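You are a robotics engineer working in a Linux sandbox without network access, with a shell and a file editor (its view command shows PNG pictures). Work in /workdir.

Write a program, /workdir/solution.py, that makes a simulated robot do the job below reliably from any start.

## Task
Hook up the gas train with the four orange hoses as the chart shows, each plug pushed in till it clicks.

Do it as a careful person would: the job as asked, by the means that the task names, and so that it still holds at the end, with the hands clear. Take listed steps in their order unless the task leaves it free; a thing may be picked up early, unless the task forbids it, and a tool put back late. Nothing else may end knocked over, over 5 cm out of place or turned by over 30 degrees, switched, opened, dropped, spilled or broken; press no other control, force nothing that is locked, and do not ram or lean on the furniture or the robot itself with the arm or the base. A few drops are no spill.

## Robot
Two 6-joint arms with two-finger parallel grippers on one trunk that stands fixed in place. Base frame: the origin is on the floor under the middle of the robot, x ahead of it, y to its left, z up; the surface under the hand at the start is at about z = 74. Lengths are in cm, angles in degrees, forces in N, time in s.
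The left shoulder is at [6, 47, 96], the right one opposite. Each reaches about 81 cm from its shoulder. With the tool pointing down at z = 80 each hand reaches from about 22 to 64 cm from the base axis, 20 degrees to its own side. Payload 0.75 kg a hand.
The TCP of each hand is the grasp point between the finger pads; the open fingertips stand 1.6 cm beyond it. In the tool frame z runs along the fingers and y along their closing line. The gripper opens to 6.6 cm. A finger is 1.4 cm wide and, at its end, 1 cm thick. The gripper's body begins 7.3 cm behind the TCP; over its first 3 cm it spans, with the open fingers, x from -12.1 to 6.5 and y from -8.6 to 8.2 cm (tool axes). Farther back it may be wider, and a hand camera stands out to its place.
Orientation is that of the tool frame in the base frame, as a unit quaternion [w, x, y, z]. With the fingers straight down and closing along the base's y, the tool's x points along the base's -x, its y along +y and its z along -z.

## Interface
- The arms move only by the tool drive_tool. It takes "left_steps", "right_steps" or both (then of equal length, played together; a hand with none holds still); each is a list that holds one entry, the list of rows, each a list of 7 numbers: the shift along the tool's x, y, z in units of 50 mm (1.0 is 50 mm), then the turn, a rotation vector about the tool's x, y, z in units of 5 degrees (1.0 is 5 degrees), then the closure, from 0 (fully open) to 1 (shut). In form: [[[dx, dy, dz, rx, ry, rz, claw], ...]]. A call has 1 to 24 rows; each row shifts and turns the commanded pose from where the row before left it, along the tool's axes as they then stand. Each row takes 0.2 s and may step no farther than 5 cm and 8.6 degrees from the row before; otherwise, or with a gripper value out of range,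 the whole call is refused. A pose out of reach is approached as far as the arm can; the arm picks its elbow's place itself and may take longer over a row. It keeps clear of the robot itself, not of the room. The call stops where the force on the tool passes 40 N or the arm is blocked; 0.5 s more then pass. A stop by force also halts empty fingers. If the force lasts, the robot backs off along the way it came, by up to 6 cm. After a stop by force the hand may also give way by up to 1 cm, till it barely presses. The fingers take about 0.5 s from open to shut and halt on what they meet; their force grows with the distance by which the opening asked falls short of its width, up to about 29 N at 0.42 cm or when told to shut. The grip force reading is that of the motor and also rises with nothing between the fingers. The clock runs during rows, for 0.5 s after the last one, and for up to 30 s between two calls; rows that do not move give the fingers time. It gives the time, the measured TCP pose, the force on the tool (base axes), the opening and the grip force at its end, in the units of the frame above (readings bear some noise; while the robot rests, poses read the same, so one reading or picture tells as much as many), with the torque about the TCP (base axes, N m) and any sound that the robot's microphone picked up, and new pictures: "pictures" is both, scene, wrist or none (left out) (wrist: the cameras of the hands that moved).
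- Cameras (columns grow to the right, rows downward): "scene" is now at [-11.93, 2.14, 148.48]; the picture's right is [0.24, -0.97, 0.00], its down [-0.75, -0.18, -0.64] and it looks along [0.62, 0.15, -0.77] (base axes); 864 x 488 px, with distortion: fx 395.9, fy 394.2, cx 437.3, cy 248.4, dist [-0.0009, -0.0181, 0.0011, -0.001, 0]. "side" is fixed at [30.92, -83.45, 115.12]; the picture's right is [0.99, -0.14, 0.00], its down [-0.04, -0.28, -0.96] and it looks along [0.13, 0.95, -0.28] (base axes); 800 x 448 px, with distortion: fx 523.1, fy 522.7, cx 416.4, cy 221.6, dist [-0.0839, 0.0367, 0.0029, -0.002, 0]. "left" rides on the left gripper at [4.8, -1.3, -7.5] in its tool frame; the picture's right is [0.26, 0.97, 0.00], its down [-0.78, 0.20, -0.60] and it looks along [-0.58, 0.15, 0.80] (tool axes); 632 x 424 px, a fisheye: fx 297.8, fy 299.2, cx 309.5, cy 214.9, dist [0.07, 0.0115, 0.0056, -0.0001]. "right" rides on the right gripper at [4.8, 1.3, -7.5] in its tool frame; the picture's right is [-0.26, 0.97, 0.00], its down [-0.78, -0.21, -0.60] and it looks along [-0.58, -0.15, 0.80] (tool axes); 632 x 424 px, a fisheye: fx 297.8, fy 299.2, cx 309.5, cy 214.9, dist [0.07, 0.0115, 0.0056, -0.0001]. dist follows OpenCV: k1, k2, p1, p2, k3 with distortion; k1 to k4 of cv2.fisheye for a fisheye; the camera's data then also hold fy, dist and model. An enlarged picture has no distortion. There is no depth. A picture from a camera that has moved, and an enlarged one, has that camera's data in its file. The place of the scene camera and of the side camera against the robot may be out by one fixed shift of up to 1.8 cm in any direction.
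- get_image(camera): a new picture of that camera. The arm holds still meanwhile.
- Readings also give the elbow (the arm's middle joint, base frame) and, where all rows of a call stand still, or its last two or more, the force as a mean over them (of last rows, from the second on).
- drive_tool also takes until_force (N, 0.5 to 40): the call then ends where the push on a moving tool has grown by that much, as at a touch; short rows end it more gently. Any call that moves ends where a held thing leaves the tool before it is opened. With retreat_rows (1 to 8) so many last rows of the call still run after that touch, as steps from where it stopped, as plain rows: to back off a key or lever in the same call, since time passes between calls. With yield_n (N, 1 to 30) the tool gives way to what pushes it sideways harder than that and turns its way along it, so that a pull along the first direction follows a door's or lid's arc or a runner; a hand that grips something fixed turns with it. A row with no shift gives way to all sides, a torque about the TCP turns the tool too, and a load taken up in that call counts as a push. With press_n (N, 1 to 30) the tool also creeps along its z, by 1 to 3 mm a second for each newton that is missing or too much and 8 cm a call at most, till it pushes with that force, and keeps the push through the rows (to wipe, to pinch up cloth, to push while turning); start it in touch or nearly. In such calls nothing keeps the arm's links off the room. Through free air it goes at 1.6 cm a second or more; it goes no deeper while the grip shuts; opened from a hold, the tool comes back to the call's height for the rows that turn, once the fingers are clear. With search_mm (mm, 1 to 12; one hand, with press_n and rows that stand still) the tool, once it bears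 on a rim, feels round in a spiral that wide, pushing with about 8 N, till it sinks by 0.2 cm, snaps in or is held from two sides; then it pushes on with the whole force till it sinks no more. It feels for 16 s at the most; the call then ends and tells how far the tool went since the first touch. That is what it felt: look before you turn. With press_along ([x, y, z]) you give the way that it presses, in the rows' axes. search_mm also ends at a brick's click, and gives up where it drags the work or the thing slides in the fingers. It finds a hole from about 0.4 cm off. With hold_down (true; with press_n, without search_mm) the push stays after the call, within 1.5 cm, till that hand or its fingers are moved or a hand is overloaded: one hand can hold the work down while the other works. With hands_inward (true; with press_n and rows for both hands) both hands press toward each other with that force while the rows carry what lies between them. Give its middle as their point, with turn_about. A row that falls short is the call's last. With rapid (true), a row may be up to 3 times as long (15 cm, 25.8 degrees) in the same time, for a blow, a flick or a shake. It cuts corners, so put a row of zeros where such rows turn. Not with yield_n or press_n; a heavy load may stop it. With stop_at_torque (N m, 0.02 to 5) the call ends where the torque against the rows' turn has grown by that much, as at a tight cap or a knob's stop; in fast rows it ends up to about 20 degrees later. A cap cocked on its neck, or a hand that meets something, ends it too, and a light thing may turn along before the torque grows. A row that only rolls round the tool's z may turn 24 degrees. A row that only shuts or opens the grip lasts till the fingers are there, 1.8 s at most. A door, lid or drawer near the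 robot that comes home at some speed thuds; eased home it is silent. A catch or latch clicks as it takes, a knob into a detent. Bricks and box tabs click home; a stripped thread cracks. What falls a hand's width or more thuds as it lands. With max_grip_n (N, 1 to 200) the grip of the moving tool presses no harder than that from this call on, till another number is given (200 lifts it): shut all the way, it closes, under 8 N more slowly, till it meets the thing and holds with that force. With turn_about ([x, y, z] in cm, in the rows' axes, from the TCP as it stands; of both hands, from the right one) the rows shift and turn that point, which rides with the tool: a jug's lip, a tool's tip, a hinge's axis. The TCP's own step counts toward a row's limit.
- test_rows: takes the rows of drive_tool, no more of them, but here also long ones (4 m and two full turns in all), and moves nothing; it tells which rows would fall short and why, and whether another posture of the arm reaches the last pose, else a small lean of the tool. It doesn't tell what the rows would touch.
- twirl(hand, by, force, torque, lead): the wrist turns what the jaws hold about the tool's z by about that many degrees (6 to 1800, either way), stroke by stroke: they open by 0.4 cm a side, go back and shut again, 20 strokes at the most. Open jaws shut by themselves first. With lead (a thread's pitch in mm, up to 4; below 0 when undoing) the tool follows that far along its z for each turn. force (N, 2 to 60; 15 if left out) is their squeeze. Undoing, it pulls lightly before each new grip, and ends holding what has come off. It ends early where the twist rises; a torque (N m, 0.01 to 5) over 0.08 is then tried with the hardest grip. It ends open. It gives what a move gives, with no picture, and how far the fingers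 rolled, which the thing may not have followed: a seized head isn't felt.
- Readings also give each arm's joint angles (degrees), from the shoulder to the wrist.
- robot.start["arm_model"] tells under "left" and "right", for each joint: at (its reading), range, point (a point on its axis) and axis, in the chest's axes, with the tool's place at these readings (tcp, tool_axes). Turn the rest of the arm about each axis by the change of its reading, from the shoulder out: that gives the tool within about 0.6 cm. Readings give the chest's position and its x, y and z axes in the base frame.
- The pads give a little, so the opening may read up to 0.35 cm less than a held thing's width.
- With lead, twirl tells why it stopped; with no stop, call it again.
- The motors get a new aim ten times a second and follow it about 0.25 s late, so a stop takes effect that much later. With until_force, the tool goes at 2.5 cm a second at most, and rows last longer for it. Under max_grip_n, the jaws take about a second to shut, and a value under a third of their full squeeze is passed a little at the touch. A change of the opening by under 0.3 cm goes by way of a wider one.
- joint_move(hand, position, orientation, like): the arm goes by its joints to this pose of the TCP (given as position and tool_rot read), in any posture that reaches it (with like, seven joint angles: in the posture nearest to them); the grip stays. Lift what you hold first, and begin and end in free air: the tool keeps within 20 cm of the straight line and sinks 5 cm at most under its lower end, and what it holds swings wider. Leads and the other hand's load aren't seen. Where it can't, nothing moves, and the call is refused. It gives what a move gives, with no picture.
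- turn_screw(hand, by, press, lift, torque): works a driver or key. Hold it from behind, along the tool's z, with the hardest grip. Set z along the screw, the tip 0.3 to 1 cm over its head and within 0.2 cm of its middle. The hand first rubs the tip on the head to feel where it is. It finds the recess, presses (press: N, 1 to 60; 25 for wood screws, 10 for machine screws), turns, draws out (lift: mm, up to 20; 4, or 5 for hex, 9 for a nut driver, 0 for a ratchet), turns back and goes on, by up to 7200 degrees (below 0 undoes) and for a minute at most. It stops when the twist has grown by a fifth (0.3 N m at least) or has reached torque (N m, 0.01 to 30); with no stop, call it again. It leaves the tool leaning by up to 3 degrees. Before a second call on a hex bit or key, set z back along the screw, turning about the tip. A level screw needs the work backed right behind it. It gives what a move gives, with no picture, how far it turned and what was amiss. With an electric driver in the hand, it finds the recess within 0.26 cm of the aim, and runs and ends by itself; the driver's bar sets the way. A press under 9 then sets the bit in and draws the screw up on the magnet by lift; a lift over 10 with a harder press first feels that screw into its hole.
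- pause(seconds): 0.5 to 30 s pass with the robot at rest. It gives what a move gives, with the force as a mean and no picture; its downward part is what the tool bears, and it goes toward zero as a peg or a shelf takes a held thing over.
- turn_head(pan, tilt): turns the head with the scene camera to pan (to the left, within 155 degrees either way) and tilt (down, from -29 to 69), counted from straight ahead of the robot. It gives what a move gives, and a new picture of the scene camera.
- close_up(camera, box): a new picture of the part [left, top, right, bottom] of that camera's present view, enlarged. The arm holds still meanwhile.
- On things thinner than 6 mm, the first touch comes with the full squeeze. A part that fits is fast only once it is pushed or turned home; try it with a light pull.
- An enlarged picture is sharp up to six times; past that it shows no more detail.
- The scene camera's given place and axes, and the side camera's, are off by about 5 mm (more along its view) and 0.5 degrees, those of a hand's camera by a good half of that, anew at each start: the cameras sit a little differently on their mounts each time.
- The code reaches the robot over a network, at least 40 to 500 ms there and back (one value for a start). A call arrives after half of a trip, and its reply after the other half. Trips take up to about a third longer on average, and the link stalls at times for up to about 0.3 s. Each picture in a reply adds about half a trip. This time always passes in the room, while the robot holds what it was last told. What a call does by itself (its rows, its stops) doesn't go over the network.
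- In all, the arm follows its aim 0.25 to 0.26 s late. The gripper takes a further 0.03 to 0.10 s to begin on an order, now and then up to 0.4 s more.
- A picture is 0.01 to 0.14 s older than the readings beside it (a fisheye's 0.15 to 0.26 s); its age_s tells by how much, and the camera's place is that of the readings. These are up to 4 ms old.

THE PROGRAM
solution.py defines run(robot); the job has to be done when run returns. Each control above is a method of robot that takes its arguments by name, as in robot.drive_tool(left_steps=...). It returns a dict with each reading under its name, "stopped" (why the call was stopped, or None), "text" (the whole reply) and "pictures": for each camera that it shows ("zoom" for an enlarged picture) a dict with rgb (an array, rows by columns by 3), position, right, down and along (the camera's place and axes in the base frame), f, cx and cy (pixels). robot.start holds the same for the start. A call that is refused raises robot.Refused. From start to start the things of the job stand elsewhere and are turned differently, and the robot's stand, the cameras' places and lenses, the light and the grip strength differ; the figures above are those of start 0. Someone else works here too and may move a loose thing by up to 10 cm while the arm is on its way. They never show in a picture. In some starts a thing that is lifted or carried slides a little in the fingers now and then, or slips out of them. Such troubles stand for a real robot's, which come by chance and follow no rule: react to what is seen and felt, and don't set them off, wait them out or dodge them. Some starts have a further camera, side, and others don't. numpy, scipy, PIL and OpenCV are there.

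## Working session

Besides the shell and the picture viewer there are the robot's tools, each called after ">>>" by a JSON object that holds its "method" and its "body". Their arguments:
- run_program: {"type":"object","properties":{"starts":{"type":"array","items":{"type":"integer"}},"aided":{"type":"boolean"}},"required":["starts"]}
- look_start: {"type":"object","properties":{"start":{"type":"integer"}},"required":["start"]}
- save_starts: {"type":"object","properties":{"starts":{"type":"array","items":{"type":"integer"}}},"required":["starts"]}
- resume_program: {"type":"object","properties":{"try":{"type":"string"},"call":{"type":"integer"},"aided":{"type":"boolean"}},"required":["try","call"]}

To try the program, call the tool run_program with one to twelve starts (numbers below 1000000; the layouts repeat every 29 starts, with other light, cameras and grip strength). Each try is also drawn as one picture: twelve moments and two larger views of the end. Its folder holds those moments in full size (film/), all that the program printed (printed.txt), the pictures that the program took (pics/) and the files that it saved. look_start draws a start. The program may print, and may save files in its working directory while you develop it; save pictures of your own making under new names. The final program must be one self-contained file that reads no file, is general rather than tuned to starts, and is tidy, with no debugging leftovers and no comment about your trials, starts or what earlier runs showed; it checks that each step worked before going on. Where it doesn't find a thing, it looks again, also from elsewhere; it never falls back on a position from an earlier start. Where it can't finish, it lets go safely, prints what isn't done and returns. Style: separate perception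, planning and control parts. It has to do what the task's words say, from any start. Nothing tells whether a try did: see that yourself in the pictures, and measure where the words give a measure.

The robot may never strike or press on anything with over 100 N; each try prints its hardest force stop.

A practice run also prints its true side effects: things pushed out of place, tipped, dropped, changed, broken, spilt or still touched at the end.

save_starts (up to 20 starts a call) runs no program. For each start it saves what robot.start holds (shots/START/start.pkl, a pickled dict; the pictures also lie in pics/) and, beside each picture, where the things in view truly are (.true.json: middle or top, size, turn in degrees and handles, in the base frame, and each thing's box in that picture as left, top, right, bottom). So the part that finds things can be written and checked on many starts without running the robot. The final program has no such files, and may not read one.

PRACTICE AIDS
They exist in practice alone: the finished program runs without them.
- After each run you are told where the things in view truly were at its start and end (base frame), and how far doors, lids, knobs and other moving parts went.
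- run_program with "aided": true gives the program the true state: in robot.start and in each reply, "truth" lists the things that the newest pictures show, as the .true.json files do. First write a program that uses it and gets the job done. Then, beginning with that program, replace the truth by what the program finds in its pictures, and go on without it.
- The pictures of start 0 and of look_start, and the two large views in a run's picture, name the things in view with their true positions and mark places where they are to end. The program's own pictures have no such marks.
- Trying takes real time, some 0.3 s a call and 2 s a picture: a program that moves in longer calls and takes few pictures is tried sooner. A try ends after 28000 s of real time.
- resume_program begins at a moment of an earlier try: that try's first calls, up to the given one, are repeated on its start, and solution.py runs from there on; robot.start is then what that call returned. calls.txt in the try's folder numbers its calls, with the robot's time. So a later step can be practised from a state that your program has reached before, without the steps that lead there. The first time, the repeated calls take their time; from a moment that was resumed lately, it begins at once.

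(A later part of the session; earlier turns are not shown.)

```bash
cd /workdir && cat src/60_job.py
```

```text
# ----------------------------------------------------------------------------
# The job
# ----------------------------------------------------------------------------
def port_name(port):
    return "the {1} port of the {0}".format(*PORTS[port])


class Job:
    """The steps of the work, each checked before the next."""

    SETBACKS_ALLOWED, RECOVERIES_ALLOWED, VAIN_SEARCHES_ALLOWED, STEPS_ALLOWED = 18, 6, 3, 70
    HOVER = 0.5
    # Where the nose is tried, ahead of the hole and to its left as the hand's camera sees them.
    TRIES = ((0.22, 0.0), (0.44, 0.0), (0.0, 0.0), (0.22, 0.15), (0.22, -0.15), (0.66, 0.0), (-0.22, 0.0),
             (0.33, 0.0), (0.44, 0.15), (0.44, -0.15), (0.11, 0.0), (0.22, 0.0))

    def __init__(self, robot):
        self.rig = Rig(robot)
        self.arms = self.rig.arms
        self.rack = None
        # What must be added to the places that the head's camera gives, and what each arm adds to a port's.
        self.scene_shift = np.zeros(3)
        self.port_shifts = {hand: np.zeros(3) for hand in HANDS}
        # For a hand that holds something: the path on which it can put it down, and the hoses in its way.
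        self.ways_down, self.left_lying = {}, []
        self.failed_pinches, self.failed_plans, self.setbacks, self.vain_searches = [], [], 0, 0
        # For each port: how its hose arched each time that its free plug was sought, or it was swung.
        self.takes, self.swings = ([[] for _ in PORTS] for _ in range(2))

    # Moving and looking round --------------------------------------------------
    def travel(self, arm, goal, speed=14.0, hoses=()):
        arm.move(*route(arm.hand, self.rack, arm.aim, goal, arm.opening, hoses), speed=speed)

    def park(self, hands=HANDS, hoses=()):
        paths = {}
        for hand in hands:
            arm = self.arms[hand]
            if not arm.is_parked:
                paths[arm] = (route(hand, self.rack, arm.aim, parked(hand), arm.opening, hoses) if self.rack
                              else joint_path(hand, arm.aim, parked(hand)))
        if paths:
            self.rig.move(paths)

    def overview(self):
        """The head's view of the bench. It also tells where the rack is and which ports are open."""
        self.park()
        scene = [(x, y, z) for x, z in ((18, BENCH_Z), (56, PORT_Z + 2)) for y in (-42, 42)]
        for pan, tilt in ((0, 52), (15, 46), (-15, 46)):
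            view = self.rig.overview(scene, pan, tilt)
            if self.rack is None and (ports := find_ports(view)) is not None:
                self.scene_shift, ports = true_to_scale(view, ports)
                self.rack = Rack(ports)
            if self.rack:
                view = view.placed(view.pose.shifted(self.scene_shift))
                self.rack.plugged -= open_ports(view, self.rack.ports)
                return view
        raise Setback("the rack was not found")

    def survey_by_hand(self, arm):
        """The hoses that a hand's camera sees, also where the robot's stand hides them from the head."""
        arm.opening = FULL_OPENING
        self.travel(arm, surveying(arm.hand))
        arm.grip(FULL_OPENING)
        hoses = BenchMap(arm.picture(), *self.rack.forecourt, hidden=arm.finger_mask()).find_hoses()
        self.park()
        return hoses

    def surveys(self, view):
        """The hoses on the bench: as the head sees them, and then as each hand does."""
        yield [hose for hose in BenchMap(view, *self.rack.forecourt).find_hoses() if self.rack.is_behind(hose)]
        for arm in self.arms.values():
            yield self.survey_by_hand(arm)

    # Taking a hose from the bench ---------------------------------------------
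    @staticmethod
    def bench_map(arm, centre, reach):
        return BenchMap(arm.picture(), centre - reach, centre + reach, centre[2], arm.finger_mask())

    def look_for_hose(self, arm, pinch, hoses):
        """How far the hose lies from where the head's camera saw it."""
        plug = pinch.hose.plugs[0]
        self.travel(arm, pinch.lookout().backed(2.5))
        for farther in (0.0, -3.5, 3.5):
            arm.move(pinch.lookout(farther), speed=6.0)
            shift, plugs = self.bench_map(arm, plug.point, 13.0).shift_from(hoses, 6.0)
            if shift is not None and distances([plug.point + shift], [p.point for p in plugs])[0] < 1.2:
                return shift
        raise Setback("the hose is no longer where it lay")

    def pinch_hose(self, pinch, hoses):
        arm = self.arms[pinch.hand]
        arm.opening = pinch.opening
        shift = self.look_for_hose(arm, pinch, hoses)
        for height, reach in ((8.0, 1.3), (3.2, 1.1), (1.6, 0.8)):
            arm.advance(pinch.pose(shift).backed(height))
            aside = self.bench_map(arm, pinch.spot + shift, 5.0).snap_to_hose(pinch.piece + shift, reach)
            if aside is None:
                raise Setback("the hose is no longer where it lay")
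            shift = shift + aside
        self.touch_bench(arm, pinch.pose(shift))
        # Upright fingertips must slide freely as they close; a leaning hand's upper finger must keep low.
        arm.move(arm.aim.shifted((-0.012 * abs(pinch.lean) if pinch.lean else 0.35) * UP), speed=3.0)
        arm.grip(0.0, rows=4)
        arm.move(arm.aim.backed(4.5), speed=5.0)
        if not 0.25 < arm.width < 0.92:
            raise Setback("the fingers did not close on one hose")
        self.left_lying = [hose for hose in hoses if distances([pinch.spot], hose.line)[0] > 0]
        self.ways_down[arm.hand] = way_down(arm.hand, self.rack, self.left_lying, LIFT_TIP, 88.0)

    @staticmethod
    def touch_bench(arm, goal):
        """Step along the fingers till their tips rest lightly on the bench."""
        free = arm.support
        for _ in range(9):
            offset, lag = goal.local(arm.pose.point), arm.lag
            step = max(0.45, -offset[2] - 0.8)
            arm.move(arm.aim.shifted(goal.axes @ [*np.clip(-offset[:2], -0.3, 0.3), step]), speed=3.0)
            progress = goal.local(arm.pose.point)[2] - offset[2]
            friction = 8.0 if offset[2] + progress < -1.2 else 2.0 if progress < 0.35 * step else 5.0
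            if arm.support > free + friction:
                return arm.relax(lag)
        raise Setback("the fingertips did not find the bench")

    # Taking a hanging plug ---------------------------------------------------
    def look_for_plug(self, arm, guess, radius, seated=False):
        """The plug near the guess, nose down. A seated plug is not taken for one that hangs free."""
        finder = PlugFinder(arm.enlarged([guess.along(NOSE_END), guess.along(FERRULE_END - 1.0)], radius))
        plug = finder.find(guess, radius)
        if not plug or plug.point[2] < BENCH_Z + 2.0 or plug.axis[2] > -0.65 or arm.hides(plug.point):
            return None
        return plug if seated or plug.point[2] < PORT_Z - 2.0 or finder.lies_before(plug, self.rack.x) else None

    def spot_hanging_plug(self, arm, guess, heading, hoses):
        """Face a plug that should hang about there, and find it."""
        arm.opening = FULL_OPENING
        lookout, middle = watching(guess, heading), 1.2 * arm.camera.pose.point[1]
        self.travel(arm, with_room(self.rack, lookout.backed(2.0)), hoses=hoses)
        for lower, aside, radius in ((0, 0, 7.0), (0, 3.5, 9.0), (0, -3.5, 9.0), (3, 0, 10.0), (-3, 0, 10.0)):
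            place = Pose(lookout.world([lower, middle + aside, -0.5 * (radius - 7.0)]), lookout.axes)
            arm.move(with_room(self.rack, place), speed=6.0)
            plug = self.look_for_plug(arm, guess, radius)
            if plug and self.rack.clearance(plug.point[None]) > 0.5 and plug.point[0] < self.rack.x - 2.0:
                arm.opening = CATCH_OPENING
                return Pose(plug.point, frame_along(plug.axis + guess.axis, plug.axes[:, 0]))
        raise Setback("the hanging plug was not found")

    def take_plug(self, arm, plug, heading, seated=False):
        """Close in on a plug before the hand and grip it; gives its pose in the tool's frame, or None."""
        arm.advance(catching(arm.hand, self.rack, plug, heading).backed(4.5))
        for count, radius in enumerate((3.5, 1.5, 1.5, 1.5, 1.5, 1.5)):
            seen = self.look_for_plug(arm, plug, radius, seated) or self.look_for_plug(arm, plug, 2 * radius, seated)
            if seen is None:
                return None
            plug = Pose(seen.point, frame_along(seen.axis + max(count, 0.5) * plug.axis, seen.axes[:, 0]))
            held = arm.pose.inverse() @ plug
            slack = np.array([0.3, 0.3 * arm.opening - 0.5, 0.3]) + 0.03 * count
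            if np.all(np.abs(GRIPPED_PLUG.local(held.point)) < slack):
                arm.grip(0.0, rows=5)
                axes = frame_along(held.axis * [1, 0, 1] + NOSE_IN_TOOL, held.axes[:, 0])
                return Pose(held.point * [1, 0, 1], axes) if 1.1 < arm.width < 1.85 else None
            arm.advance(catching(arm.hand, self.rack, plug, heading))
        return None

    def catch_plug(self, arm, guess, heading, hoses):
        """Find and grip a plug that hangs about there; gives its pose in the tool's frame."""
        for _ in range(3):
            if held := self.take_plug(arm, self.spot_hanging_plug(arm, guess, heading, hoses), heading):
                return held
            print("The hanging plug was missed.")
            self.let_go(arm, CATCH_OPENING)
        raise Setback("the fingers did not close on the plug")

    def hand_over(self, plan):
        """Lift the pinched hose and pass its far plug to the other hand."""
        giver, taker = self.arms[plan.pinch.hand], self.arms[plan.hand]
        lifted, line, plug = plan_handover(self.rack, plan)
        above = np.array([min(giver.aim.point[0], self.rack.x - 13), giver.aim.point[1], 86.0])
        clear = pinching(above, plan.pinch.heading, max(plan.pinch.tip, 15), 0.0)
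        giver.move(clear, *joint_path(giver.hand, clear, lifted), speed=8.0)
        held = self.catch_plug(taker, plug, plan.heading, line)
        raised = gripping(Pose([*plug.point[:2], PORT_Z + 6.0], POINTING_DOWN), plan.heading)
        line, plug = hanging_hose((raised @ GRIPPED_PLUG).along(FERRULE_END), plan.arch, 90, HOSE_LENGTH)
        lowered = pinching(line[int(len(line) * plan.pinch.long_end / HOSE_LENGTH)], plan.arch + 180, LIFT_TIP, 0.0)
        self.rig.move({taker: [raised], giver: [lowered]}, 6.0)
        self.ways_down = {taker.hand: way_down(taker.hand, self.rack, self.left_lying, 0.0, 62.0)}
        giver.grip(3.5)
        giver.move(giver.aim.backed(7.0), *joint_path(giver.hand, giver.aim.backed(7.0), parked(giver.hand)))
        return held

    # Plugging in -------------------------------------------------------------
    def sight(self, arm, port, held, mouth, radius=0.0):
        """One more picture's word on the held plug, in the tool's frame, and on the port's mouth."""
        plug = arm.pose @ held.pose
        view = arm.enlarged([plug.along(FERRULE_END - 0.3), mouth.pose.along(-PORT_H)], 1.1 + 0.7 * radius)
        plug, ports = PlugFinder(view).locate(plug, arm.pose.axes[:, 1], arm.width), PortFinder(view, PORTS[port][1])
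        found = ports.locate(mouth.pose) if mouth.count else ports.find(mouth.pose, radius)
        if plug:
            held.add(arm.pose.inverse() @ plug)
        if found:
            mouth.add(found)
        return plug and found

    def line_up(self, arm, port, heading, held, mouth, offset):
        """Bring the nose to this offset over the hole; gives its height there."""
        aside = offset[0] * heading_vector(heading) + offset[1] * heading_vector(heading + 90)
        for count in range(10):
            if not self.sight(arm, port, held, mouth):
                arm.nudge(0.25 * UP)
                continue
            plug, up = arm.pose @ held.pose, mouth.pose.axis
            miss = mouth.pose.along(self.HOVER) + across(aside, up) - plug.along(NOSE_END)
            if angle_between(plug.axis, -up) > 5.0 + 0.4 * count:
                arm.move(arm.allowing_for_lag(over_port(held.pose, mouth.pose, heading, 1.2)), speed=4.0)
                arm.settle()
            elif np.linalg.norm(across(miss, up)) > 0.1 + 0.01 * count or abs(miss @ up) > 0.3:
                arm.nudge(miss)
            else:
                return self.HOVER - miss @ up
        raise Setback(f"the plug could not be lined up with {port_name(port)}")

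    def push_home(self, arm, height):
        """Feel whether the nose enters, and if so push till the plug clicks."""
        hover, lag, level, clicks = arm.aim, arm.lag, arm.pose.point[2] - height, self.rig.clicks
        arm.sink(height + 0.4)
        arm.push(5.0)
        for count in range(12):
            arm.push(3.5)
            depth = level - arm.pose.point[2]
            if self.rig.clicks > clicks and depth > 0.6:
                arm.push(3.5)
                arm.relax(lag)
                return True
            if depth < min(0.34 + 0.07 * count, 0.7) or arm.support > 26.0:
                break
        if depth > 0.7:
            arm.relax(lag)
            arm.pull_up(level - 0.2)
        arm.move(hover.shifted(0.5 * UP), speed=3.0)
        arm.settle()
        return False

    def learn_port(self, hand, port, place):
        """Keep where a hand found a port. The first one also tells how far off the rack stands."""
        if not self.scene_shift[0]:
            shift = (place - self.rack.ports[port]) * X_AXIS
            self.scene_shift, self.rack.ports = self.scene_shift + shift, self.rack.ports + shift
        self.port_shifts[hand] = place - self.rack.ports[port]

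    def plug_in(self, arm, port, heading, held):
        """Carry the held plug to the port and push it home."""
        heading = (port_heading(arm.hand, self.rack, port, heading, held) or (0, heading))[1]
        held = Average(held, 2, 3)
        mouth = Average(Pose(self.rack.ports[port] + self.port_shifts[arm.hand], np.eye(3)), 0, 6)

        def over(height, before):
            return over_port(held.pose, mouth.pose, heading, height).shifted(-before * heading_vector(heading))

        self.travel(arm, over(3.5, 4.0), speed=8.0)
        for height, before in ((2.5, 3.5), (2.0, 5.0), (3.0, 7.0)):
            arm.move(arm.allowing_for_lag(over(height, before)), speed=4.0)
            if self.sight(arm, port, held, mouth, 1.0 + before):
                break
        else:
            raise Setback(f"{port_name(port)} or the plug for it was not seen")
        arm.move(arm.allowing_for_lag(over(1.8, 0.5)), speed=4.0)
        self.sight(arm, port, held, mouth, 1.0)
        arm.move(arm.allowing_for_lag(over(0.8, 0.0)), speed=4.0)
        arm.settle()
        self.learn_port(arm.hand, port, mouth.pose.point)
        for offset in self.TRIES:
            if self.push_home(arm, self.line_up(arm, port, heading, held, mouth, offset)):
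                self.rack.plugged.add(port)
                self.ways_down.clear()
                return self.let_go(arm)
        raise Setback(f"the plug did not go into {port_name(port)}")

    @staticmethod
    def let_go(arm, opening=RELEASE_OPENING):
        arm.grip(opening)
        arm.move(arm.aim.backed(7.0), speed=5.0)

    def swing_forward(self, port, hand, start, end):
        """Turn a seated plug in its port, so that its hose hangs before the rack."""
        arm = self.arms[hand]
        plug = upright_plug(self.rack.ports[port] + self.port_shifts[hand], -HEX_END)
        arm.opening = RELEASE_OPENING
        self.travel(arm, gripping(plug, start).backed(9.0))
        arm.move(gripping(plug, start).backed(7.0), speed=6.0)
        plug = self.look_for_plug(arm, plug, 2.5, seated=True)
        held = plug and self.take_plug(arm, plug, start, seated=True)
        if not held:
            raise Setback(f"the plug in {port_name(port)} could not be gripped")
        lag, count = arm.lag, int(abs(end - start) / 12) + 1
        for _ in range(count):
            plug = arm.pose @ held
            turned = Pose(plug.point, turn(plug.axis, (start - end) / count) @ plug.axes) @ held.inverse()
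            if joint_room(arm.hand, [turned, turned.backed(7.0)]) < 5.0:
                break
            arm.move(lag @ turned, speed=5.0)
        arm.push(15.0)
        arm.relax(lag)
        self.let_go(arm)

    # The links ---------------------------------------------------------------
    def begin_link(self, view):
        """Take a hose from the bench and plug one end in, or first lay it where that can be done."""
        for hoses in self.surveys(view):
            plan = plan_link(self.rack, self.open_links(), hoses, self.failed_pinches, self.failed_plans)
            pinch = plan.pinch if plan else plan_fetch(self.rack, hoses, self.failed_pinches)
            if pinch:
                break
        else:
            self.vain_searches += 1
            raise Setback("no hose lies within reach")
        self.failed_pinches.append(pinch)
        self.pinch_hose(pinch, hoses)
        if not plan:
            raise Setback("a hose had to be moved first")
        self.failed_plans.append(plan)
        self.plug_in(self.arms[plan.hand], plan.first, plan.heading, self.hand_over(plan))
        self.failed_pinches, self.failed_plans = [], []

    def finish_link(self, view, first, second):
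        """Plug in the end that dangles from the first port, or first bring it before the rack."""
        arch = find_arch(view, {arch: dangling(self.rack, first, arch)[0] for arch in range(-180, 180, 3)})
        takes, swings = self.takes[first], self.swings[first]
        awkward = abs(arch) < 113 - 4 * len(swings)
        missed = len(takes) > len(swings) and abs(abs(arch) - handiest_arch(self.rack)) > 8
        plan = plan_second_plug(self.rack, first, second, arch, (0, 15, -15)[len(takes) % 3])
        if awkward or missed or not plan:
            stuck = any(abs(wrap(arch - before)) < 10 for before in swings)
            if swing := plan_swing(self.rack, first, second, arch, 20.0 * stuck):
                swings.append(arch)
                return self.swing_forward(first, *swing)
        if not plan:
            raise Setback(f"the hose in {port_name(first)} hangs out of reach")
        takes.append(arch)
        line, plug = dangling(self.rack, first, arch)
        hand, at_plug, at_port = plan
        arm = self.arms[hand]
        held = self.catch_plug(arm, plug, at_plug, line)
        self.ways_down[hand] = [arm.aim]
        self.plug_in(arm, second, at_port, held)

    def recover(self, attempt):
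        """Put down what the hands hold, the empty hand going first, and bring both back."""
        for arm in sorted(self.arms.values(), key=lambda arm: arm.hand in self.ways_down):
            way = self.ways_down.get(arm.hand)
            if way and arm.width > 0.25 and attempt < 3:
                arm.move(arm.aim.shifted(2.0 * UP), speed=4.0)
                self.travel(arm, way[0], speed=8.0)
                arm.move(*way, speed=6.0)
            self.ways_down.pop(arm.hand, None)
            if not arm.is_parked:
                arm.grip(max(arm.opening, RELEASE_OPENING))
                lift = 3.0 * (attempt - 1)
                arm.move(arm.aim.shifted(min(lift, 3.0) * UP), arm.aim.backed(7.0).shifted(lift * UP))
                self.park([arm.hand])
                arm.fix_aim()

    def open_links(self):
        return [link for link in LINKS if not (self.rack and self.rack.plugged >= set(link))]

    def next_step(self):
        """Look at the bench and do what is due; tells whether anything was."""
        view = self.overview()
        begun = [ports for link in self.open_links() for ports in (link, link[::-1]) if ports[0] in self.rack.plugged]
        if begun:
            self.finish_link(view, *begun[0])
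        elif self.open_links() and self.vain_searches < self.VAIN_SEARCHES_ALLOWED:
            self.begin_link(view)
        else:
            return False
        return True

    def work(self):
        in_a_row = 0
        for _ in range(self.STEPS_ALLOWED):
            try:
                if in_a_row:
                    self.recover(in_a_row)
                elif self.setbacks > self.SETBACKS_ALLOWED or not self.next_step():
                    break
                in_a_row = 0
            except Setback as setback:
                print("Setback:", setback)
                self.setbacks, in_a_row = self.setbacks + 1, in_a_row + 1
                if in_a_row > self.RECOVERIES_ALLOWED:
                    break
        for first, second in self.open_links():
            print(f"Not done: {port_name(first)} is not joined to {port_name(second)}.")


def run(robot):
    Job(robot).work()
```

```bash
cd /workdir && cat src/50_control.py src/30_fit.py
```

```text
# ----------------------------------------------------------------------------
# Control
# ----------------------------------------------------------------------------
class Setback(Exception):
    """A step did not work."""


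class Rig:
    """The robot, its last readings and its two arms."""

    def __init__(self, robot):
        self.robot, self.reading = robot, robot.start
        self.arms = {hand: Arm(self, hand) for hand in HANDS}
        self.clicks = 0

    def call(self, control, **arguments):
        """Use one of the robot's controls, and listen for a plug's click."""
        try:
            reply = getattr(self.robot, control)(**arguments)
        except self.robot.Refused as refusal:
            raise Setback(f"the robot refused: {refusal}") from None
        heard = " ".join(line for line in reply["text"].splitlines() if line.startswith("heard"))
        self.clicks += "snap" in heard or "click" in heard
        if "left_position" in reply:
            self.reading = reply
        return reply

    def drive(self, paths):
        """Send each arm through its poses, a row for each, all at once."""
        count = max(len(path) for path in paths.values())
        for first in range(0, count, 24):
            parts = {arm: [path[min(k, len(path) - 1)] for k in range(first, min(first + 24, count))]
                     for arm, path in paths.items()}
            self.call("drive_tool", **{f"{arm.hand}_steps": [arm.rows(part)] for arm, part in parts.items()})
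            trouble = self.reading["stopped"] or ("out of reach" in self.reading["text"] and "a pose was out of reach")
            for arm, part in parts.items():
                arm.aim = arm.pose if trouble else part[-1]
            if trouble:
                raise Setback(trouble)

    def move(self, paths, speed=14.0):
        """Move the arms along their waypoints, easing in and out, at a mean speed in cm/s."""
        lengths = {arm: np.cumsum([0.0] + [max(np.linalg.norm(b.point - a.point), a.angle_to(b) / 1.75) + 1e-6
                                           for a, b in zip([arm.aim, *path], path)])
                   for arm, path in paths.items()}
        count = int(max(length[-1] for length in lengths.values()) / (0.2 * speed)) + 2
        shares = (1 - np.cos(np.pi * np.arange(1, count + 1) / count)) / 2
        eased = {}
        for arm, path in paths.items():
            stops = [arm.aim, *path, path[-1]]
            places = np.interp(shares * lengths[arm][-1], lengths[arm], np.arange(len(path) + 1))
            eased[arm] = [stops[int(k)].toward(stops[int(k) + 1], k % 1) for k in places]
        self.drive(eased)

    def enlarged(self, camera, box):
        return View(self.call("close_up", camera=camera, box=box)["pictures"]["zoom"])

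    def overview(self, points, pan=0.0, tilt=52.0):
        """An enlarged picture from the head that shows the points."""
        whole = View(self.call("turn_head", pan=pan, tilt=tilt)["pictures"]["scene"])
        return self.enlarged("scene", whole.box(points))


class Arm:
    """One arm: where it is, where it was sent, and its camera."""

    # Fine moves end with the big joints turning the same way each time, so that their friction
    # leaves them equally far behind.
    RUN_UP = np.array([1.0, -2.2, 1.6, 0.0, 0.0, 0.0])

    def __init__(self, rig, hand):
        self.rig, self.hand = rig, hand
        self.aim, self.opening = self.pose, min(self.width, FULL_OPENING)
        view = View(rig.reading["pictures"][hand])
        self.camera = view.placed(self.pose.inverse() @ view.pose)

    def read(self, name):
        return self.rig.reading[f"{self.hand}_{name}"]

    @property
    def pose(self):
        return Pose(self.read("position"), Rotation.from_quat(np.roll(self.read("tool_rot"), -1)).as_matrix())

    @property
    def width(self):
        return self.read("width")

    @property
    def support(self):
        """The upward force on the tool."""
        return self.read("wrist_force")[2]

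    @property
    def is_parked(self):
        return np.linalg.norm(self.aim.point - parked(self.hand).point) < 0.5

    def rows(self, poses):
        claw = 1 - self.opening / FULL_OPENING
        return [[float(v) for v in (*(a.local(b.point) / 5), *(rotation_vector(a.axes.T @ b.axes) / 5), claw)]
                for a, b in zip([self.aim, *poses], poses)]

    def move(self, *path, speed=14.0):
        self.rig.move({self: path}, speed)

    def grip(self, opening, rows=3):
        self.opening = opening
        self.rig.drive({self: [self.aim] * rows})

    def allowing_for_lag(self, goal):
        """Where to aim for the goal, if the arm trails its aim as it does now."""
        pose = self.pose
        return Pose(goal.point + self.aim.point - pose.point, self.aim.axes @ pose.axes.T @ goal.axes)

    def advance(self, goal, speed=6.0):
        """Go to the goal, with the last stretch along the fingers."""
        aim = self.allowing_for_lag(goal)
        ahead = self.aim.local(aim.point)
        run_up = [] if ahead[2] > max(1.5, 2 * np.hypot(*ahead[:2])) else [aim.backed(2.5)]
        self.move(*run_up, aim, speed=speed)
        if np.linalg.norm(self.read("wrist_force")) > 18.0:
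            raise Setback("the hand met something")

    def relax(self, lag):
        """Stop pressing: aim as far off the present pose as the arm trailed in free air."""
        self.move(lag @ self.pose, speed=3.0)

    @property
    def lag(self):
        """What takes the tool's pose to its aim."""
        return self.aim @ self.pose.inverse()

    def turn_joints(self, *targets):
        self.rig.drive({self: [forward(self.hand, q) for q in targets]})

    def settle(self):
        """Come down on the aim after a run-up."""
        self.nudge(np.zeros(3))

    def nudge(self, shift):
        """Shift the tool a little by the three big joints, so that it can be repeated to a millimetre."""
        q = inverse(self.hand, self.aim)
        start = q.copy()
        q[:3] += np.linalg.solve(jacobian(self.hand, q)[:, :3], shift)
        lift = self.RUN_UP * [0, 1, 0, 0, 0, 0]
        self.turn_joints(start + lift, q + self.RUN_UP, q + self.RUN_UP, q + (self.RUN_UP + lift) / 2,
                         q + lift, q + 0.6 * lift, q + 0.3 * lift, q)

    def sink(self, distance):
        """Go down by the shoulder alone."""
        q = inverse(self.hand, self.aim)
        step = np.array([0, -distance / jacobian(self.hand, q)[2, 1], 0, 0, 0, 0])
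        count = int(abs(distance) / 0.25) + 1
        self.turn_joints(*(q + step * k / count for k in range(1, count + 1)))

    def push(self, newtons):
        """Press down so much harder, by winding up each joint by its share of the load."""
        q = inverse(self.hand, self.aim)
        torques = -newtons * np.degrees(jacobian(self.hand, q)[2]) / 100
        count = int(abs(newtons) / 2.0) + 1
        self.turn_joints(*(q + torques / JOINT_STIFFNESS * k / count for k in range(1, count + 1)))

    def pull_up(self, height):
        """Draw a wedged plug straight out, till the tool is at this height."""
        for _ in range(7):
            if self.pose.point[2] < height:
                self.push(-5.0)

    def picture(self):
        return View(self.rig.call("get_image", camera=self.hand)["pictures"][self.hand])

    def enlarged(self, points, reach):
        return self.rig.enlarged(self.hand, self.camera.box(self.pose.local(points), reach))

    def finger_mask(self):
        """The pixels of the hand's camera that its own fingers fill."""
        mask = np.zeros(self.camera.rgb.shape[:2], np.uint8)
        points = finger_points(self.width)
        for finger in (points[points[:, 1] > 0], points[points[:, 1] < 0]):
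            cv2.fillConvexPoly(mask, cv2.convexHull(self.camera.project(finger).astype(np.int32)), 255)
        return cv2.dilate(mask, np.ones((15, 15), np.uint8))

    def hides(self, point):
        """Whether the fingers stand between the camera and the point."""
        core = cv2.erode(self.finger_mask(), np.ones((21, 21), np.uint8))
        return sample(core, self.camera.project(self.pose.local(point))) > 0

    def fix_aim(self):
        """Rows are steps from the last aim, which a call that ends early leaves in doubt: set it anew."""
        self.rig.call("joint_move", hand=self.hand, position=self.aim.point.tolist(),
                      orientation=np.roll(Rotation.from_matrix(self.aim.axes).as_quat(), 1).tolist(),
                      like=np.insert(inverse(self.hand, self.aim), 2, 0.0).tolist())


# ----------------------------------------------------------------------------
# Perception: fitting the outline of a plug or a port to a close picture
# ----------------------------------------------------------------------------
DARK, PLAIN, FAINT = 0.3, -0.12, -0.05


def ring(radius, level, angles):
    level = np.broadcast_to(level, np.shape(angles))
    return np.stack([radius * np.cos(angles), radius * np.sin(angles), level], -1)


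def flanks(eye, radius, low, high):
    """The two sides of a cylinder that show against the background, for eyes in its frame."""
    angles = np.arctan2(eye[:, 1:2], eye[:, :1]) + half_turn(eye, radius) * [-1, 1]
    return np.stack([ring(radius, low, angles), ring(radius, high, angles)], 2)


def half_turn(eye, radius):
    return np.arccos(np.clip(radius / np.hypot(eye[:, :1], eye[:, 1:2]), 0, 1))


def rim(eye, radius, level, near, pieces=4):
    """The near or the far arc of a circle, as chords."""
    facing, half = np.arctan2(eye[:, 1:2], eye[:, :1]), half_turn(eye, radius)
    middle, half = (facing, half) if near else (facing + np.pi, np.pi - half)
    grow = 1 + (np.pi / pieces) ** 2 / 12
    points = ring(radius * grow, level, middle + half * np.linspace(-1, 1, pieces + 1))
    return np.stack([points[:, :-1], points[:, 1:]], 2)


def end_rim(eye, radius, level, outward, pieces=4):
    """The arc of a cylinder's end that shows against the background."""
    hidden = (eye[:, 2] - level) * outward < 0
    return np.where(hidden[:, None, None, None], rim(eye, radius, level, True, pieces),
                    rim(eye, radius, level, False, pieces))


def shared(total, shown):
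    return total * shown / (shown.sum(1, keepdims=True) + 1e-6)


def plug_outline(eye):
    """A plug's edges in its own frame, as groups of (ends, weight, a level inside, rounding,
    the step in brightness of a clear edge: above 0 if it is dark inside, below 0 if either way)."""
    angles = np.arange(7) * np.pi / 3
    facing = eye @ ring(1.0, 0.0, angles[:6] + np.pi / 6).T > HEX_R * np.sqrt(0.75)
    long = np.stack([ring(HEX_R, level, angles[:6]) for level in (0.15 - HEX_END, HEX_END - 0.15)], 1)
    fronts, backs = (np.stack([ring(HEX_END_R, level, angles[:6]), ring(HEX_END_R, level, angles[1:])], 1)
                     for level in (HEX_END, -HEX_END))
    before = np.roll(facing, 1, axis=1)
    ridges = 1.0 * (facing & before)
    front_rim, back_rim = 1.0 * (facing != (eye[:, 2:] > HEX_END)), 1.0 * (facing != (eye[:, 2:] < -HEX_END))
    return [(long[None], 1.0 * (facing != before), 0.0, 0.0, DARK),
            (long[None], shared(0.6, ridges), 0.0, 0.0, FAINT),
            (fronts[None], shared(1.4, front_rim), 0.0, 0.0, DARK),
            (backs[None], shared(1.1, back_rim), 0.0, 0.0, DARK),
            (flanks(eye, NOSE_R, HEX_END + 0.25, NOSE_END - 0.2), 0.8, 0.0, 0.0, PLAIN),
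            (end_rim(eye, NOSE_END_R, NOSE_END, 1, 3), 0.15, 0.0, 0.0, PLAIN),
            (flanks(eye, FERRULE_R, FERRULE_END + 0.05, -HEX_END - 0.25), 0.25, 0.0, 0.0, PLAIN)]


def port_outline(eye):
    """The same for a port, whose frame has z upward from the middle of its top."""
    return [(flanks(eye, PORT_R, 0.2 - PORT_H, -0.15), 1.5, -1.0, 0.0, PLAIN),
            (rim(eye, PORT_R - PORT_ROUND, -PORT_ROUND, False, 6), 0.3, -1.0, PORT_ROUND, PLAIN),
            (rim(eye, PORT_R - PORT_ROUND, PORT_ROUND - PORT_H, True, 6), 0.3, -1.0, PORT_ROUND, PLAIN),
            (rim(eye, PORT_R - 0.3 * PORT_ROUND, -0.3 * PORT_ROUND, True, 6), 0.15, 0.0, 0.0, -DARK),
            (rim(eye, HOLE_R, 0.0, True), 0.3, 0.0, 0.0, DARK),
            (rim(eye, HOLE_R, 0.0, False), 0.3, 0.0, 0.0, DARK)]


class OutlineFitter:
    """Moves a model about till its outline lies on the picture's edges."""

    def __init__(self, view, channels=(1 / 3, 1 / 3, 1 / 3)):
        """channels: the mix of red, green and blue in which a dark inside is darker."""
        self.view, self.channels = view, np.array(channels, np.float32)
        self.log = np.log(view.rgb.astype(np.float32) + 20.0)
        self.smooth = blurred(view.rgb, 2.0)
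        self.levels = {}
        self.random = np.random.default_rng(0)

    def level(self, reach):
        """The picture, blurred to suit samples that lie so many pixels off an edge."""
        if reach not in self.levels:
            self.levels[reach] = blurred(self.log, 0.5 * reach)
        return self.levels[reach]

    def pixels(self, points, axes, local):
        """Where places given in each candidate's own frame lie in the picture."""
        local = np.broadcast_to(local, (len(points), *np.shape(local)[1:]))
        world = local.reshape(len(points), -1, 3) @ np.swapaxes(axes, 1, 2) + points[:, None]
        return self.view.project(world).reshape(*local.shape[:-1], 2)

    def cover(self, mask, points, axes, local):
        """The mask's mean over these places of each candidate."""
        return sample(mask, self.pixels(points, axes, np.asarray(local, float)[None])).mean(1)

    def edges(self, outline, points, axes, count):
        """Spots along each candidate's edges, with outward normals, weights and kinds."""
        groups = outline(np.einsum("nij,ni->nj", axes, self.view.pose.point - points))
        shapes = [(len(points), group[0].shape[1]) for group in groups]
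        ends = np.concatenate([np.broadcast_to(g[0], (*s, 2, 3)) for g, s in zip(groups, shapes)], 1)
        weight, inner, rounding, kind = (
            np.concatenate([np.broadcast_to(g[k], s) for g, s in zip(groups, shapes)], 1) for k in (1, 2, 3, 4))
        a, b = np.moveaxis(self.pixels(points, axes, ends), 2, 0)
        normal = unit(b - a)[..., ::-1] * [-1, 1]
        inner = self.pixels(points, axes, inner[..., None] * UP)
        normal *= np.sign(np.sum(((a + b) / 2 - inner) * normal, -1, keepdims=True))
        outward = normal * (rounding * self.view.scale_at(points)[:, None])[..., None]
        spots = (a + outward)[:, :, None] + ((np.arange(count) + 0.5) / count)[:, None] * (b - a)[:, :, None]
        return spots, normal[:, :, None], weight, kind

    def change(self, spots, normal, kind, reach):
        """How much the picture changes across each edge, from 0 to 1."""
        image = self.level(reach)
        inside = np.all((spots > 1) & (spots < self.view.size - 2), -1, keepdims=True)
        step = ((sample(image, spots + reach * normal) - sample(image, spots - reach * normal)) * inside).mean(-2)
        return np.where(kind > 0, step @ self.channels, -np.sqrt((step ** 2).mean(-1))) / kind

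    def contrast(self, outline, points, axes, reach, count=4):
        spots, normal, weight, kind = self.edges(outline, points, axes, count)
        change = self.change(spots, normal, kind, reach)
        return (weight * change / (np.abs(change) + 1)).sum(1) / weight.sum(1)

    def search(self, merit, guess, spread, widths, rounds=6, crowd=160):
        """Cross-entropy search about the guess. spread: three shifts and three turns in its axes;
        widths: how far off the outline the picture is sampled, stage by stage, in cm."""
        mean, covariance = np.zeros(6), np.eye(6)
        ranks = np.log(crowd / 4 + 0.5) - np.log(np.arange(1, crowd // 4 + 1))
        ranks /= ranks.sum()
        for width in widths:
            reach = max(1.5, round(width * self.view.scale_at(guess.point), 1))
            for _ in range(rounds):
                tries = self.random.multivariate_normal(mean, covariance, crowd)
                scores = merit(*candidates(guess, tries * spread), reach) - 0.002 * (tries ** 2).sum(1)
                best = tries[np.argsort(-scores)[:len(ranks)]]
                covariance = 0.3 * covariance + 0.7 * ((best - mean).T * ranks) @ (best - mean)
                mean = ranks @ best
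        points, axes = candidates(guess, mean[None] * spread)
        return Pose(points[0], axes[0], float(merit(points, axes, reach)[0]))

    def nearest_edges(self, outline, fit, reach):
        """For short pieces of the outline: where the picture has an edge beside them, and how sure."""
        spots, normal, weight, kind = (a[0] for a in self.edges(outline, fit.point[None], fit.axes[None], 24))
        spots, normal = spots.reshape(-1, 4, 6, 2), normal[:, None]
        shifts = np.arange(-reach, reach + 0.01, 0.25)
        change = self.change(spots + shifts[:, None, None, None, None] * normal, normal, kind[:, None], 1.0)
        peak = change.max(0)
        pull = np.clip(change - 0.8 * peak, 0, None) * (np.abs(shifts[:, None, None] - shifts[change.argmax(0)]) < 1.6)
        shift = (pull * shifts[:, None, None]).sum(0) / (pull.sum(0) + 1e-9)
        sure = np.clip(peak, 0, None) / (np.abs(peak) + 0.7) * (np.abs(shift) < reach - 0.6)
        return spots.mean(2) + shift[..., None] * normal[:, :, 0], normal[:, :, 0], sure * weight[:, None]

    def polish(self, outline, fit, spread):
        """Least squares on the edges beside the outline, to a fraction of a pixel."""
        step = np.zeros(6)
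        for reach in (5.0, 3.0, 2.5):
            points, axes = candidates(fit, step[None] * spread)
            found, normal, sure = self.nearest_edges(outline, Pose(points[0], axes[0]), reach)
            for _ in range(4):
                steps = step + np.vstack([np.zeros(6), 1e-3 * np.eye(6)])
                spots = self.edges(outline, *candidates(fit, steps * spread), 4)[0]
                misses = np.sum((spots - found) * normal, -1).reshape(7, -1)
                slopes = (misses[1:] - misses[0]) / 1e-3
                weighted = slopes * 4 * sure.ravel() / (1 + (misses[0] / (0.25 * reach)) ** 2)
                step -= np.linalg.solve(weighted @ slopes.T + np.eye(6), weighted @ misses[0] + step)
        points, axes = candidates(fit, step[None] * spread)
        return Pose(points[0], axes[0], float(self.contrast(outline, points, axes, 2.0, 12)[0]))


def candidates(guess, steps):
    """Points and axes of the guess when shifted, tilted and rolled by each of these steps."""
    tilts = Rotation.from_rotvec(np.radians(steps[:, 3:] * [1, 1, 0]))
    rolls = Rotation.from_rotvec(np.radians(steps[:, 3:] * [0, 0, 1]))
    return guess.point + steps[:, :3] @ guess.axes.T, guess.axes @ (tilts * rolls).as_matrix()


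def on_axis(*levels):
    return np.outer(levels, UP)


def inside(radius, *levels):
    return np.concatenate([ring(radius, level, np.arange(6) * np.pi / 3) for level in levels])


def distinct_best(points, scores, count, apart):
    """The best few candidates that lie so far from one another."""
    scores, chosen = scores.copy(), []
    while len(chosen) < count and scores.max() > -np.inf:
        chosen.append(scores.argmax())
        scores[np.linalg.norm(points - points[chosen[-1]], axis=1) < apart] = -np.inf
    return chosen


class PlugFinder(OutlineFitter):
    """A plug is a grey hexagon at the end of an orange hose."""

    def __init__(self, view):
        super().__init__(view)
        self.orange = orangeness(self.smooth).astype(np.float32)
        top, low = self.smooth.max(-1), self.smooth.min(-1)
        darker = 0.65 - top / np.percentile(top, 90)
        self.grey = np.clip((0.45 - (top - low) / (top + 20)) / 0.15, 0, 1) * np.clip(darker / 0.2, 0, 1)
        self.grey = self.grey.astype(np.float32)

    def colours(self, points, axes):
        hose = self.cover(self.orange, points, axes, inside(0.15, FERRULE_END - 0.35, FERRULE_END - 0.8))
        ferrule = self.cover(self.orange, points, axes, on_axis(-1.4, -1.65))
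        body = self.cover(self.grey, points, axes, inside(0.55, -0.95, 0.0, 0.95))
        return (0.3 + 0.7 * hose) * (1 - 0.7 * ferrule) * body

    def merit(self, points, axes, reach):
        return self.contrast(plug_outline, points, axes, reach) + 0.25 * self.colours(points, axes)

    def refine(self, guess, doubt=1.0):
        """The plug near a guess that is good to about doubt times 2 mm and 5 degrees."""
        ray = guess.point - self.view.pose.point
        facing = frame_along(guess.axis, ray)
        roll = heading_of(facing.T @ guess.axes[:, 0])
        spread = np.array([0.35 * doubt, 0.15 * doubt, 0.15 * doubt, 4 * doubt, 5 * doubt, 12.0])
        start = Pose(guess.point, facing @ turn(UP, (roll + 30) % 60 - 30))
        widths = [width for width in (0.2, 0.1, 0.05) if width <= 0.16 * doubt + 0.02]
        return self.polish(plug_outline, self.search(self.merit, start, spread, widths), spread)

    def locate(self, guess, closing, width):
        """A gripped plug that should be just there, but may have slid or rolled. The width between
        the fingers, along the line on which they close, tells how its hexagon lies."""
        def merit(fit):
            return fit.score - 0.5 * abs(np.ptp(fit.world(inside(HEX_R, 0.0)) @ closing) - PAD_GIVE - width)

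        ray = unit(guess.point - self.view.pose.point)
        starts = [guess.shifted(step * ray).rolled(roll) for step in (-0.5, 0.5) for roll in (-20, 20)]
        fits = [self.refine(guess), self.refine(guess.rolled(30), 2.0), *map(self.refine, starts)]
        if max(fit.score for fit in fits) < 0.45:
            fits.append(self.find(guess, 2.0))
        return max((fit for fit in fits if fit and fit.score > 0.3), key=merit, default=None)

    def find(self, guess, radius):
        """The plug within the radius of the guess, or None."""
        depth = self.view.pose.local(guess.point)[2]
        every = max(1, int(0.16 * self.view.scale_at(guess.point)))
        anchors = np.argwhere(self.orange[::every, ::every] > 0.7)[:, ::-1] * every
        ray = guess.point - self.view.pose.point
        found = []
        depths = depth + np.linspace(-0.7, 0.7, 5) * min(radius, 0.4 * depth)
        for depth, lean in itertools.product(depths, range(-50, 51, 10)):
            frame = frame_along(turn(ray, lean) @ guess.axis, ray)
            points = self.view.at_depth(anchors, depth) + (0.3 - FERRULE_END) * frame[:, 2]
            points = points[np.linalg.norm(points - guess.point, axis=1) < radius]
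            if len(points):
                axes = np.repeat(frame[None], len(points), 0)
                best = np.argsort(-self.colours(points, axes))[:60]
                found.append((points[best], axes[best]))
        if not found:
            return None
        points, axes = (np.concatenate(parts) for parts in zip(*found))
        reach = max(1.5, round(0.2 * self.view.scale_at(guess.point), 1))
        scores = self.merit(points, axes, reach) + 0.25 * self.colours(points, axes)
        best = self.best_of([Pose(points[k], axes[k]) for k in distinct_best(points, scores, 3, 1.0)], 2.5)
        best = max(best, self.best_of([best] * 3, 2.0), key=lambda fit: fit.score)
        return best if best.score > 0.3 and np.linalg.norm(best.point - guess.point) < 1.3 * radius else None

    def lies_before(self, plug, x):
        """Whether a plug that was found is well short of this x, and not one there that passes for a nearer one."""
        ray = plug.point - self.view.pose.point
        farther = plug.shifted(ray * (x - plug.point[0]) / ray[0])
        return plug.point[0] < x - 5.0 and plug.score > self.best_of([farther] * 3, 3.0).score

    def best_of(self, guesses, doubt):
        fits = [self.refine(guess.rolled(roll), doubt) for guess, roll in zip(guesses, (0, 20, -20))]
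        for fit in fits:
            fit.score *= self.colours(fit.point[None], fit.axes[None])[0] ** 0.3
        return max(fits, key=lambda fit: fit.score)


class PortFinder(OutlineFitter):
    """A port is a coloured upright cylinder with a hole that lacks its colour, even where the top glares."""

    TINTS = {"red": (1.0, -0.35, -0.35), "blue": (-0.35, -0.35, 1.0), "white": (1 / 3, 1 / 3, 1 / 3)}

    def __init__(self, view, colour):
        super().__init__(view, self.TINTS[colour])
        self.mask = colour_masks(self.smooth)[colour].astype(np.float32)
        self.tint = np.maximum(self.smooth @ self.channels, 0)

    def colours(self, points, axes):
        top = sample(self.tint, self.pixels(points, axes, inside(0.62, 0.0)[None]))
        hole = 1 - self.cover(self.tint, points, axes, inside(0.15, 0.0)) / (np.sort(top, 1)[:, 1:4].mean(1) + 1)
        return self.cover(self.mask, points, axes, inside(0.7, -0.4, -1.1, -1.8)) * np.clip(hole / 0.4, 0, 1)

    def merit(self, points, axes, reach):
        return self.contrast(port_outline, points, axes, reach) + 0.25 * self.colours(points, axes)

    def refine(self, guess, doubt=1.0):
        """The port near a guess that is good to about doubt times 2 mm."""
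        start = Pose(guess.point, frame_along(guess.axis, guess.point - self.view.pose.point))
        spread = np.array([0.25 * doubt, 0.12 * doubt, 0.12 * doubt, 1.5 * doubt, 1.5 * doubt, 0.0])
        widths = [width for width in (0.16, 0.08, 0.04) if width <= 0.1 * doubt]
        fit = self.polish(port_outline, self.search(self.merit, start, spread, widths), spread)
        fit.score *= self.cover(self.mask, fit.point[None], fit.axes[None], inside(0.65, -0.7, -1.5))[0]
        return fit

    def locate(self, guess):
        """A port that was seen just there before, or None."""
        return (self.most_likely([self.refine(guess)], guess, 5.0, 0.5, 0.13)
                or self.most_likely(self.fits_round(guess, 1.2), guess, 5.0, 0.36, 0.13))

    def find(self, guess, radius):
        """The port within the radius of the guess and about as high, or None."""
        return self.most_likely(self.fits_round(guess, radius), guess, 11.0, 0.4, 0.0)

    @staticmethod
    def most_likely(fits, guess, tilt, score, per_cm):
        """The best fit that leans no more than this and is the clearer the farther it lies from the
        guess, since the chart behind the rack has marks that look much like a white port."""
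        fits = [fit for fit in fits if angle_between(fit.axis, guess.axis) < tilt
                and fit.score > score + per_cm * np.linalg.norm(fit.point - guess.point)]
        return max(fits, key=lambda fit: fit.score, default=None)

    def fits_round(self, guess, radius):
        ray = guess.point - self.view.pose.point
        fine, coarse = (np.arange(-radius, radius + 0.01, step) for step in (0.15, 0.4))
        shifts = np.array(list(itertools.product(fine, fine, coarse))) @ frame_along(ray, UP).T
        points = guess.point + shifts[(np.abs(shifts[:, 2]) < 1.4) & (np.linalg.norm(shifts, axis=1) < 1.2 * radius)]
        axes = np.repeat(guess.axes[None], len(points), 0)
        best = np.argsort(-self.colours(points, axes))[:1500]
        points, axes = points[best], axes[best]
        scores = self.merit(points, axes, round(0.15 * self.view.scale_at(guess.point), 1))
        return [self.refine(Pose(points[k], guess.axes), 2.0) for k in distinct_best(points, scores, 4, 0.7)]


class Average:
    """The mean of several sightings of one thing. It starts afresh when the thing has clearly moved."""

    def __init__(self, guess, trust, memory):
        """The guess counts as so many sightings of the axis as it is trusted, and as none of the place."""
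        self.pose, self.count, self.trust, self.memory = guess, 0, trust, memory

    def add(self, pose):
        if np.linalg.norm(pose.point - self.pose.point) > 0.35:
            self.count = 0
        if angle_between(pose.axis, self.pose.axis) > 12.0:
            self.trust = 0
        self.count, self.trust = min(self.count + 1, 4), min(self.trust + 1, self.memory)
        axis = self.pose.axis + (pose.axis - self.pose.axis) / self.trust
        point = self.pose.point + (pose.point - self.pose.point) / self.count
        self.pose = Pose(point, frame_along(axis, pose.axes[:, 0]))
```

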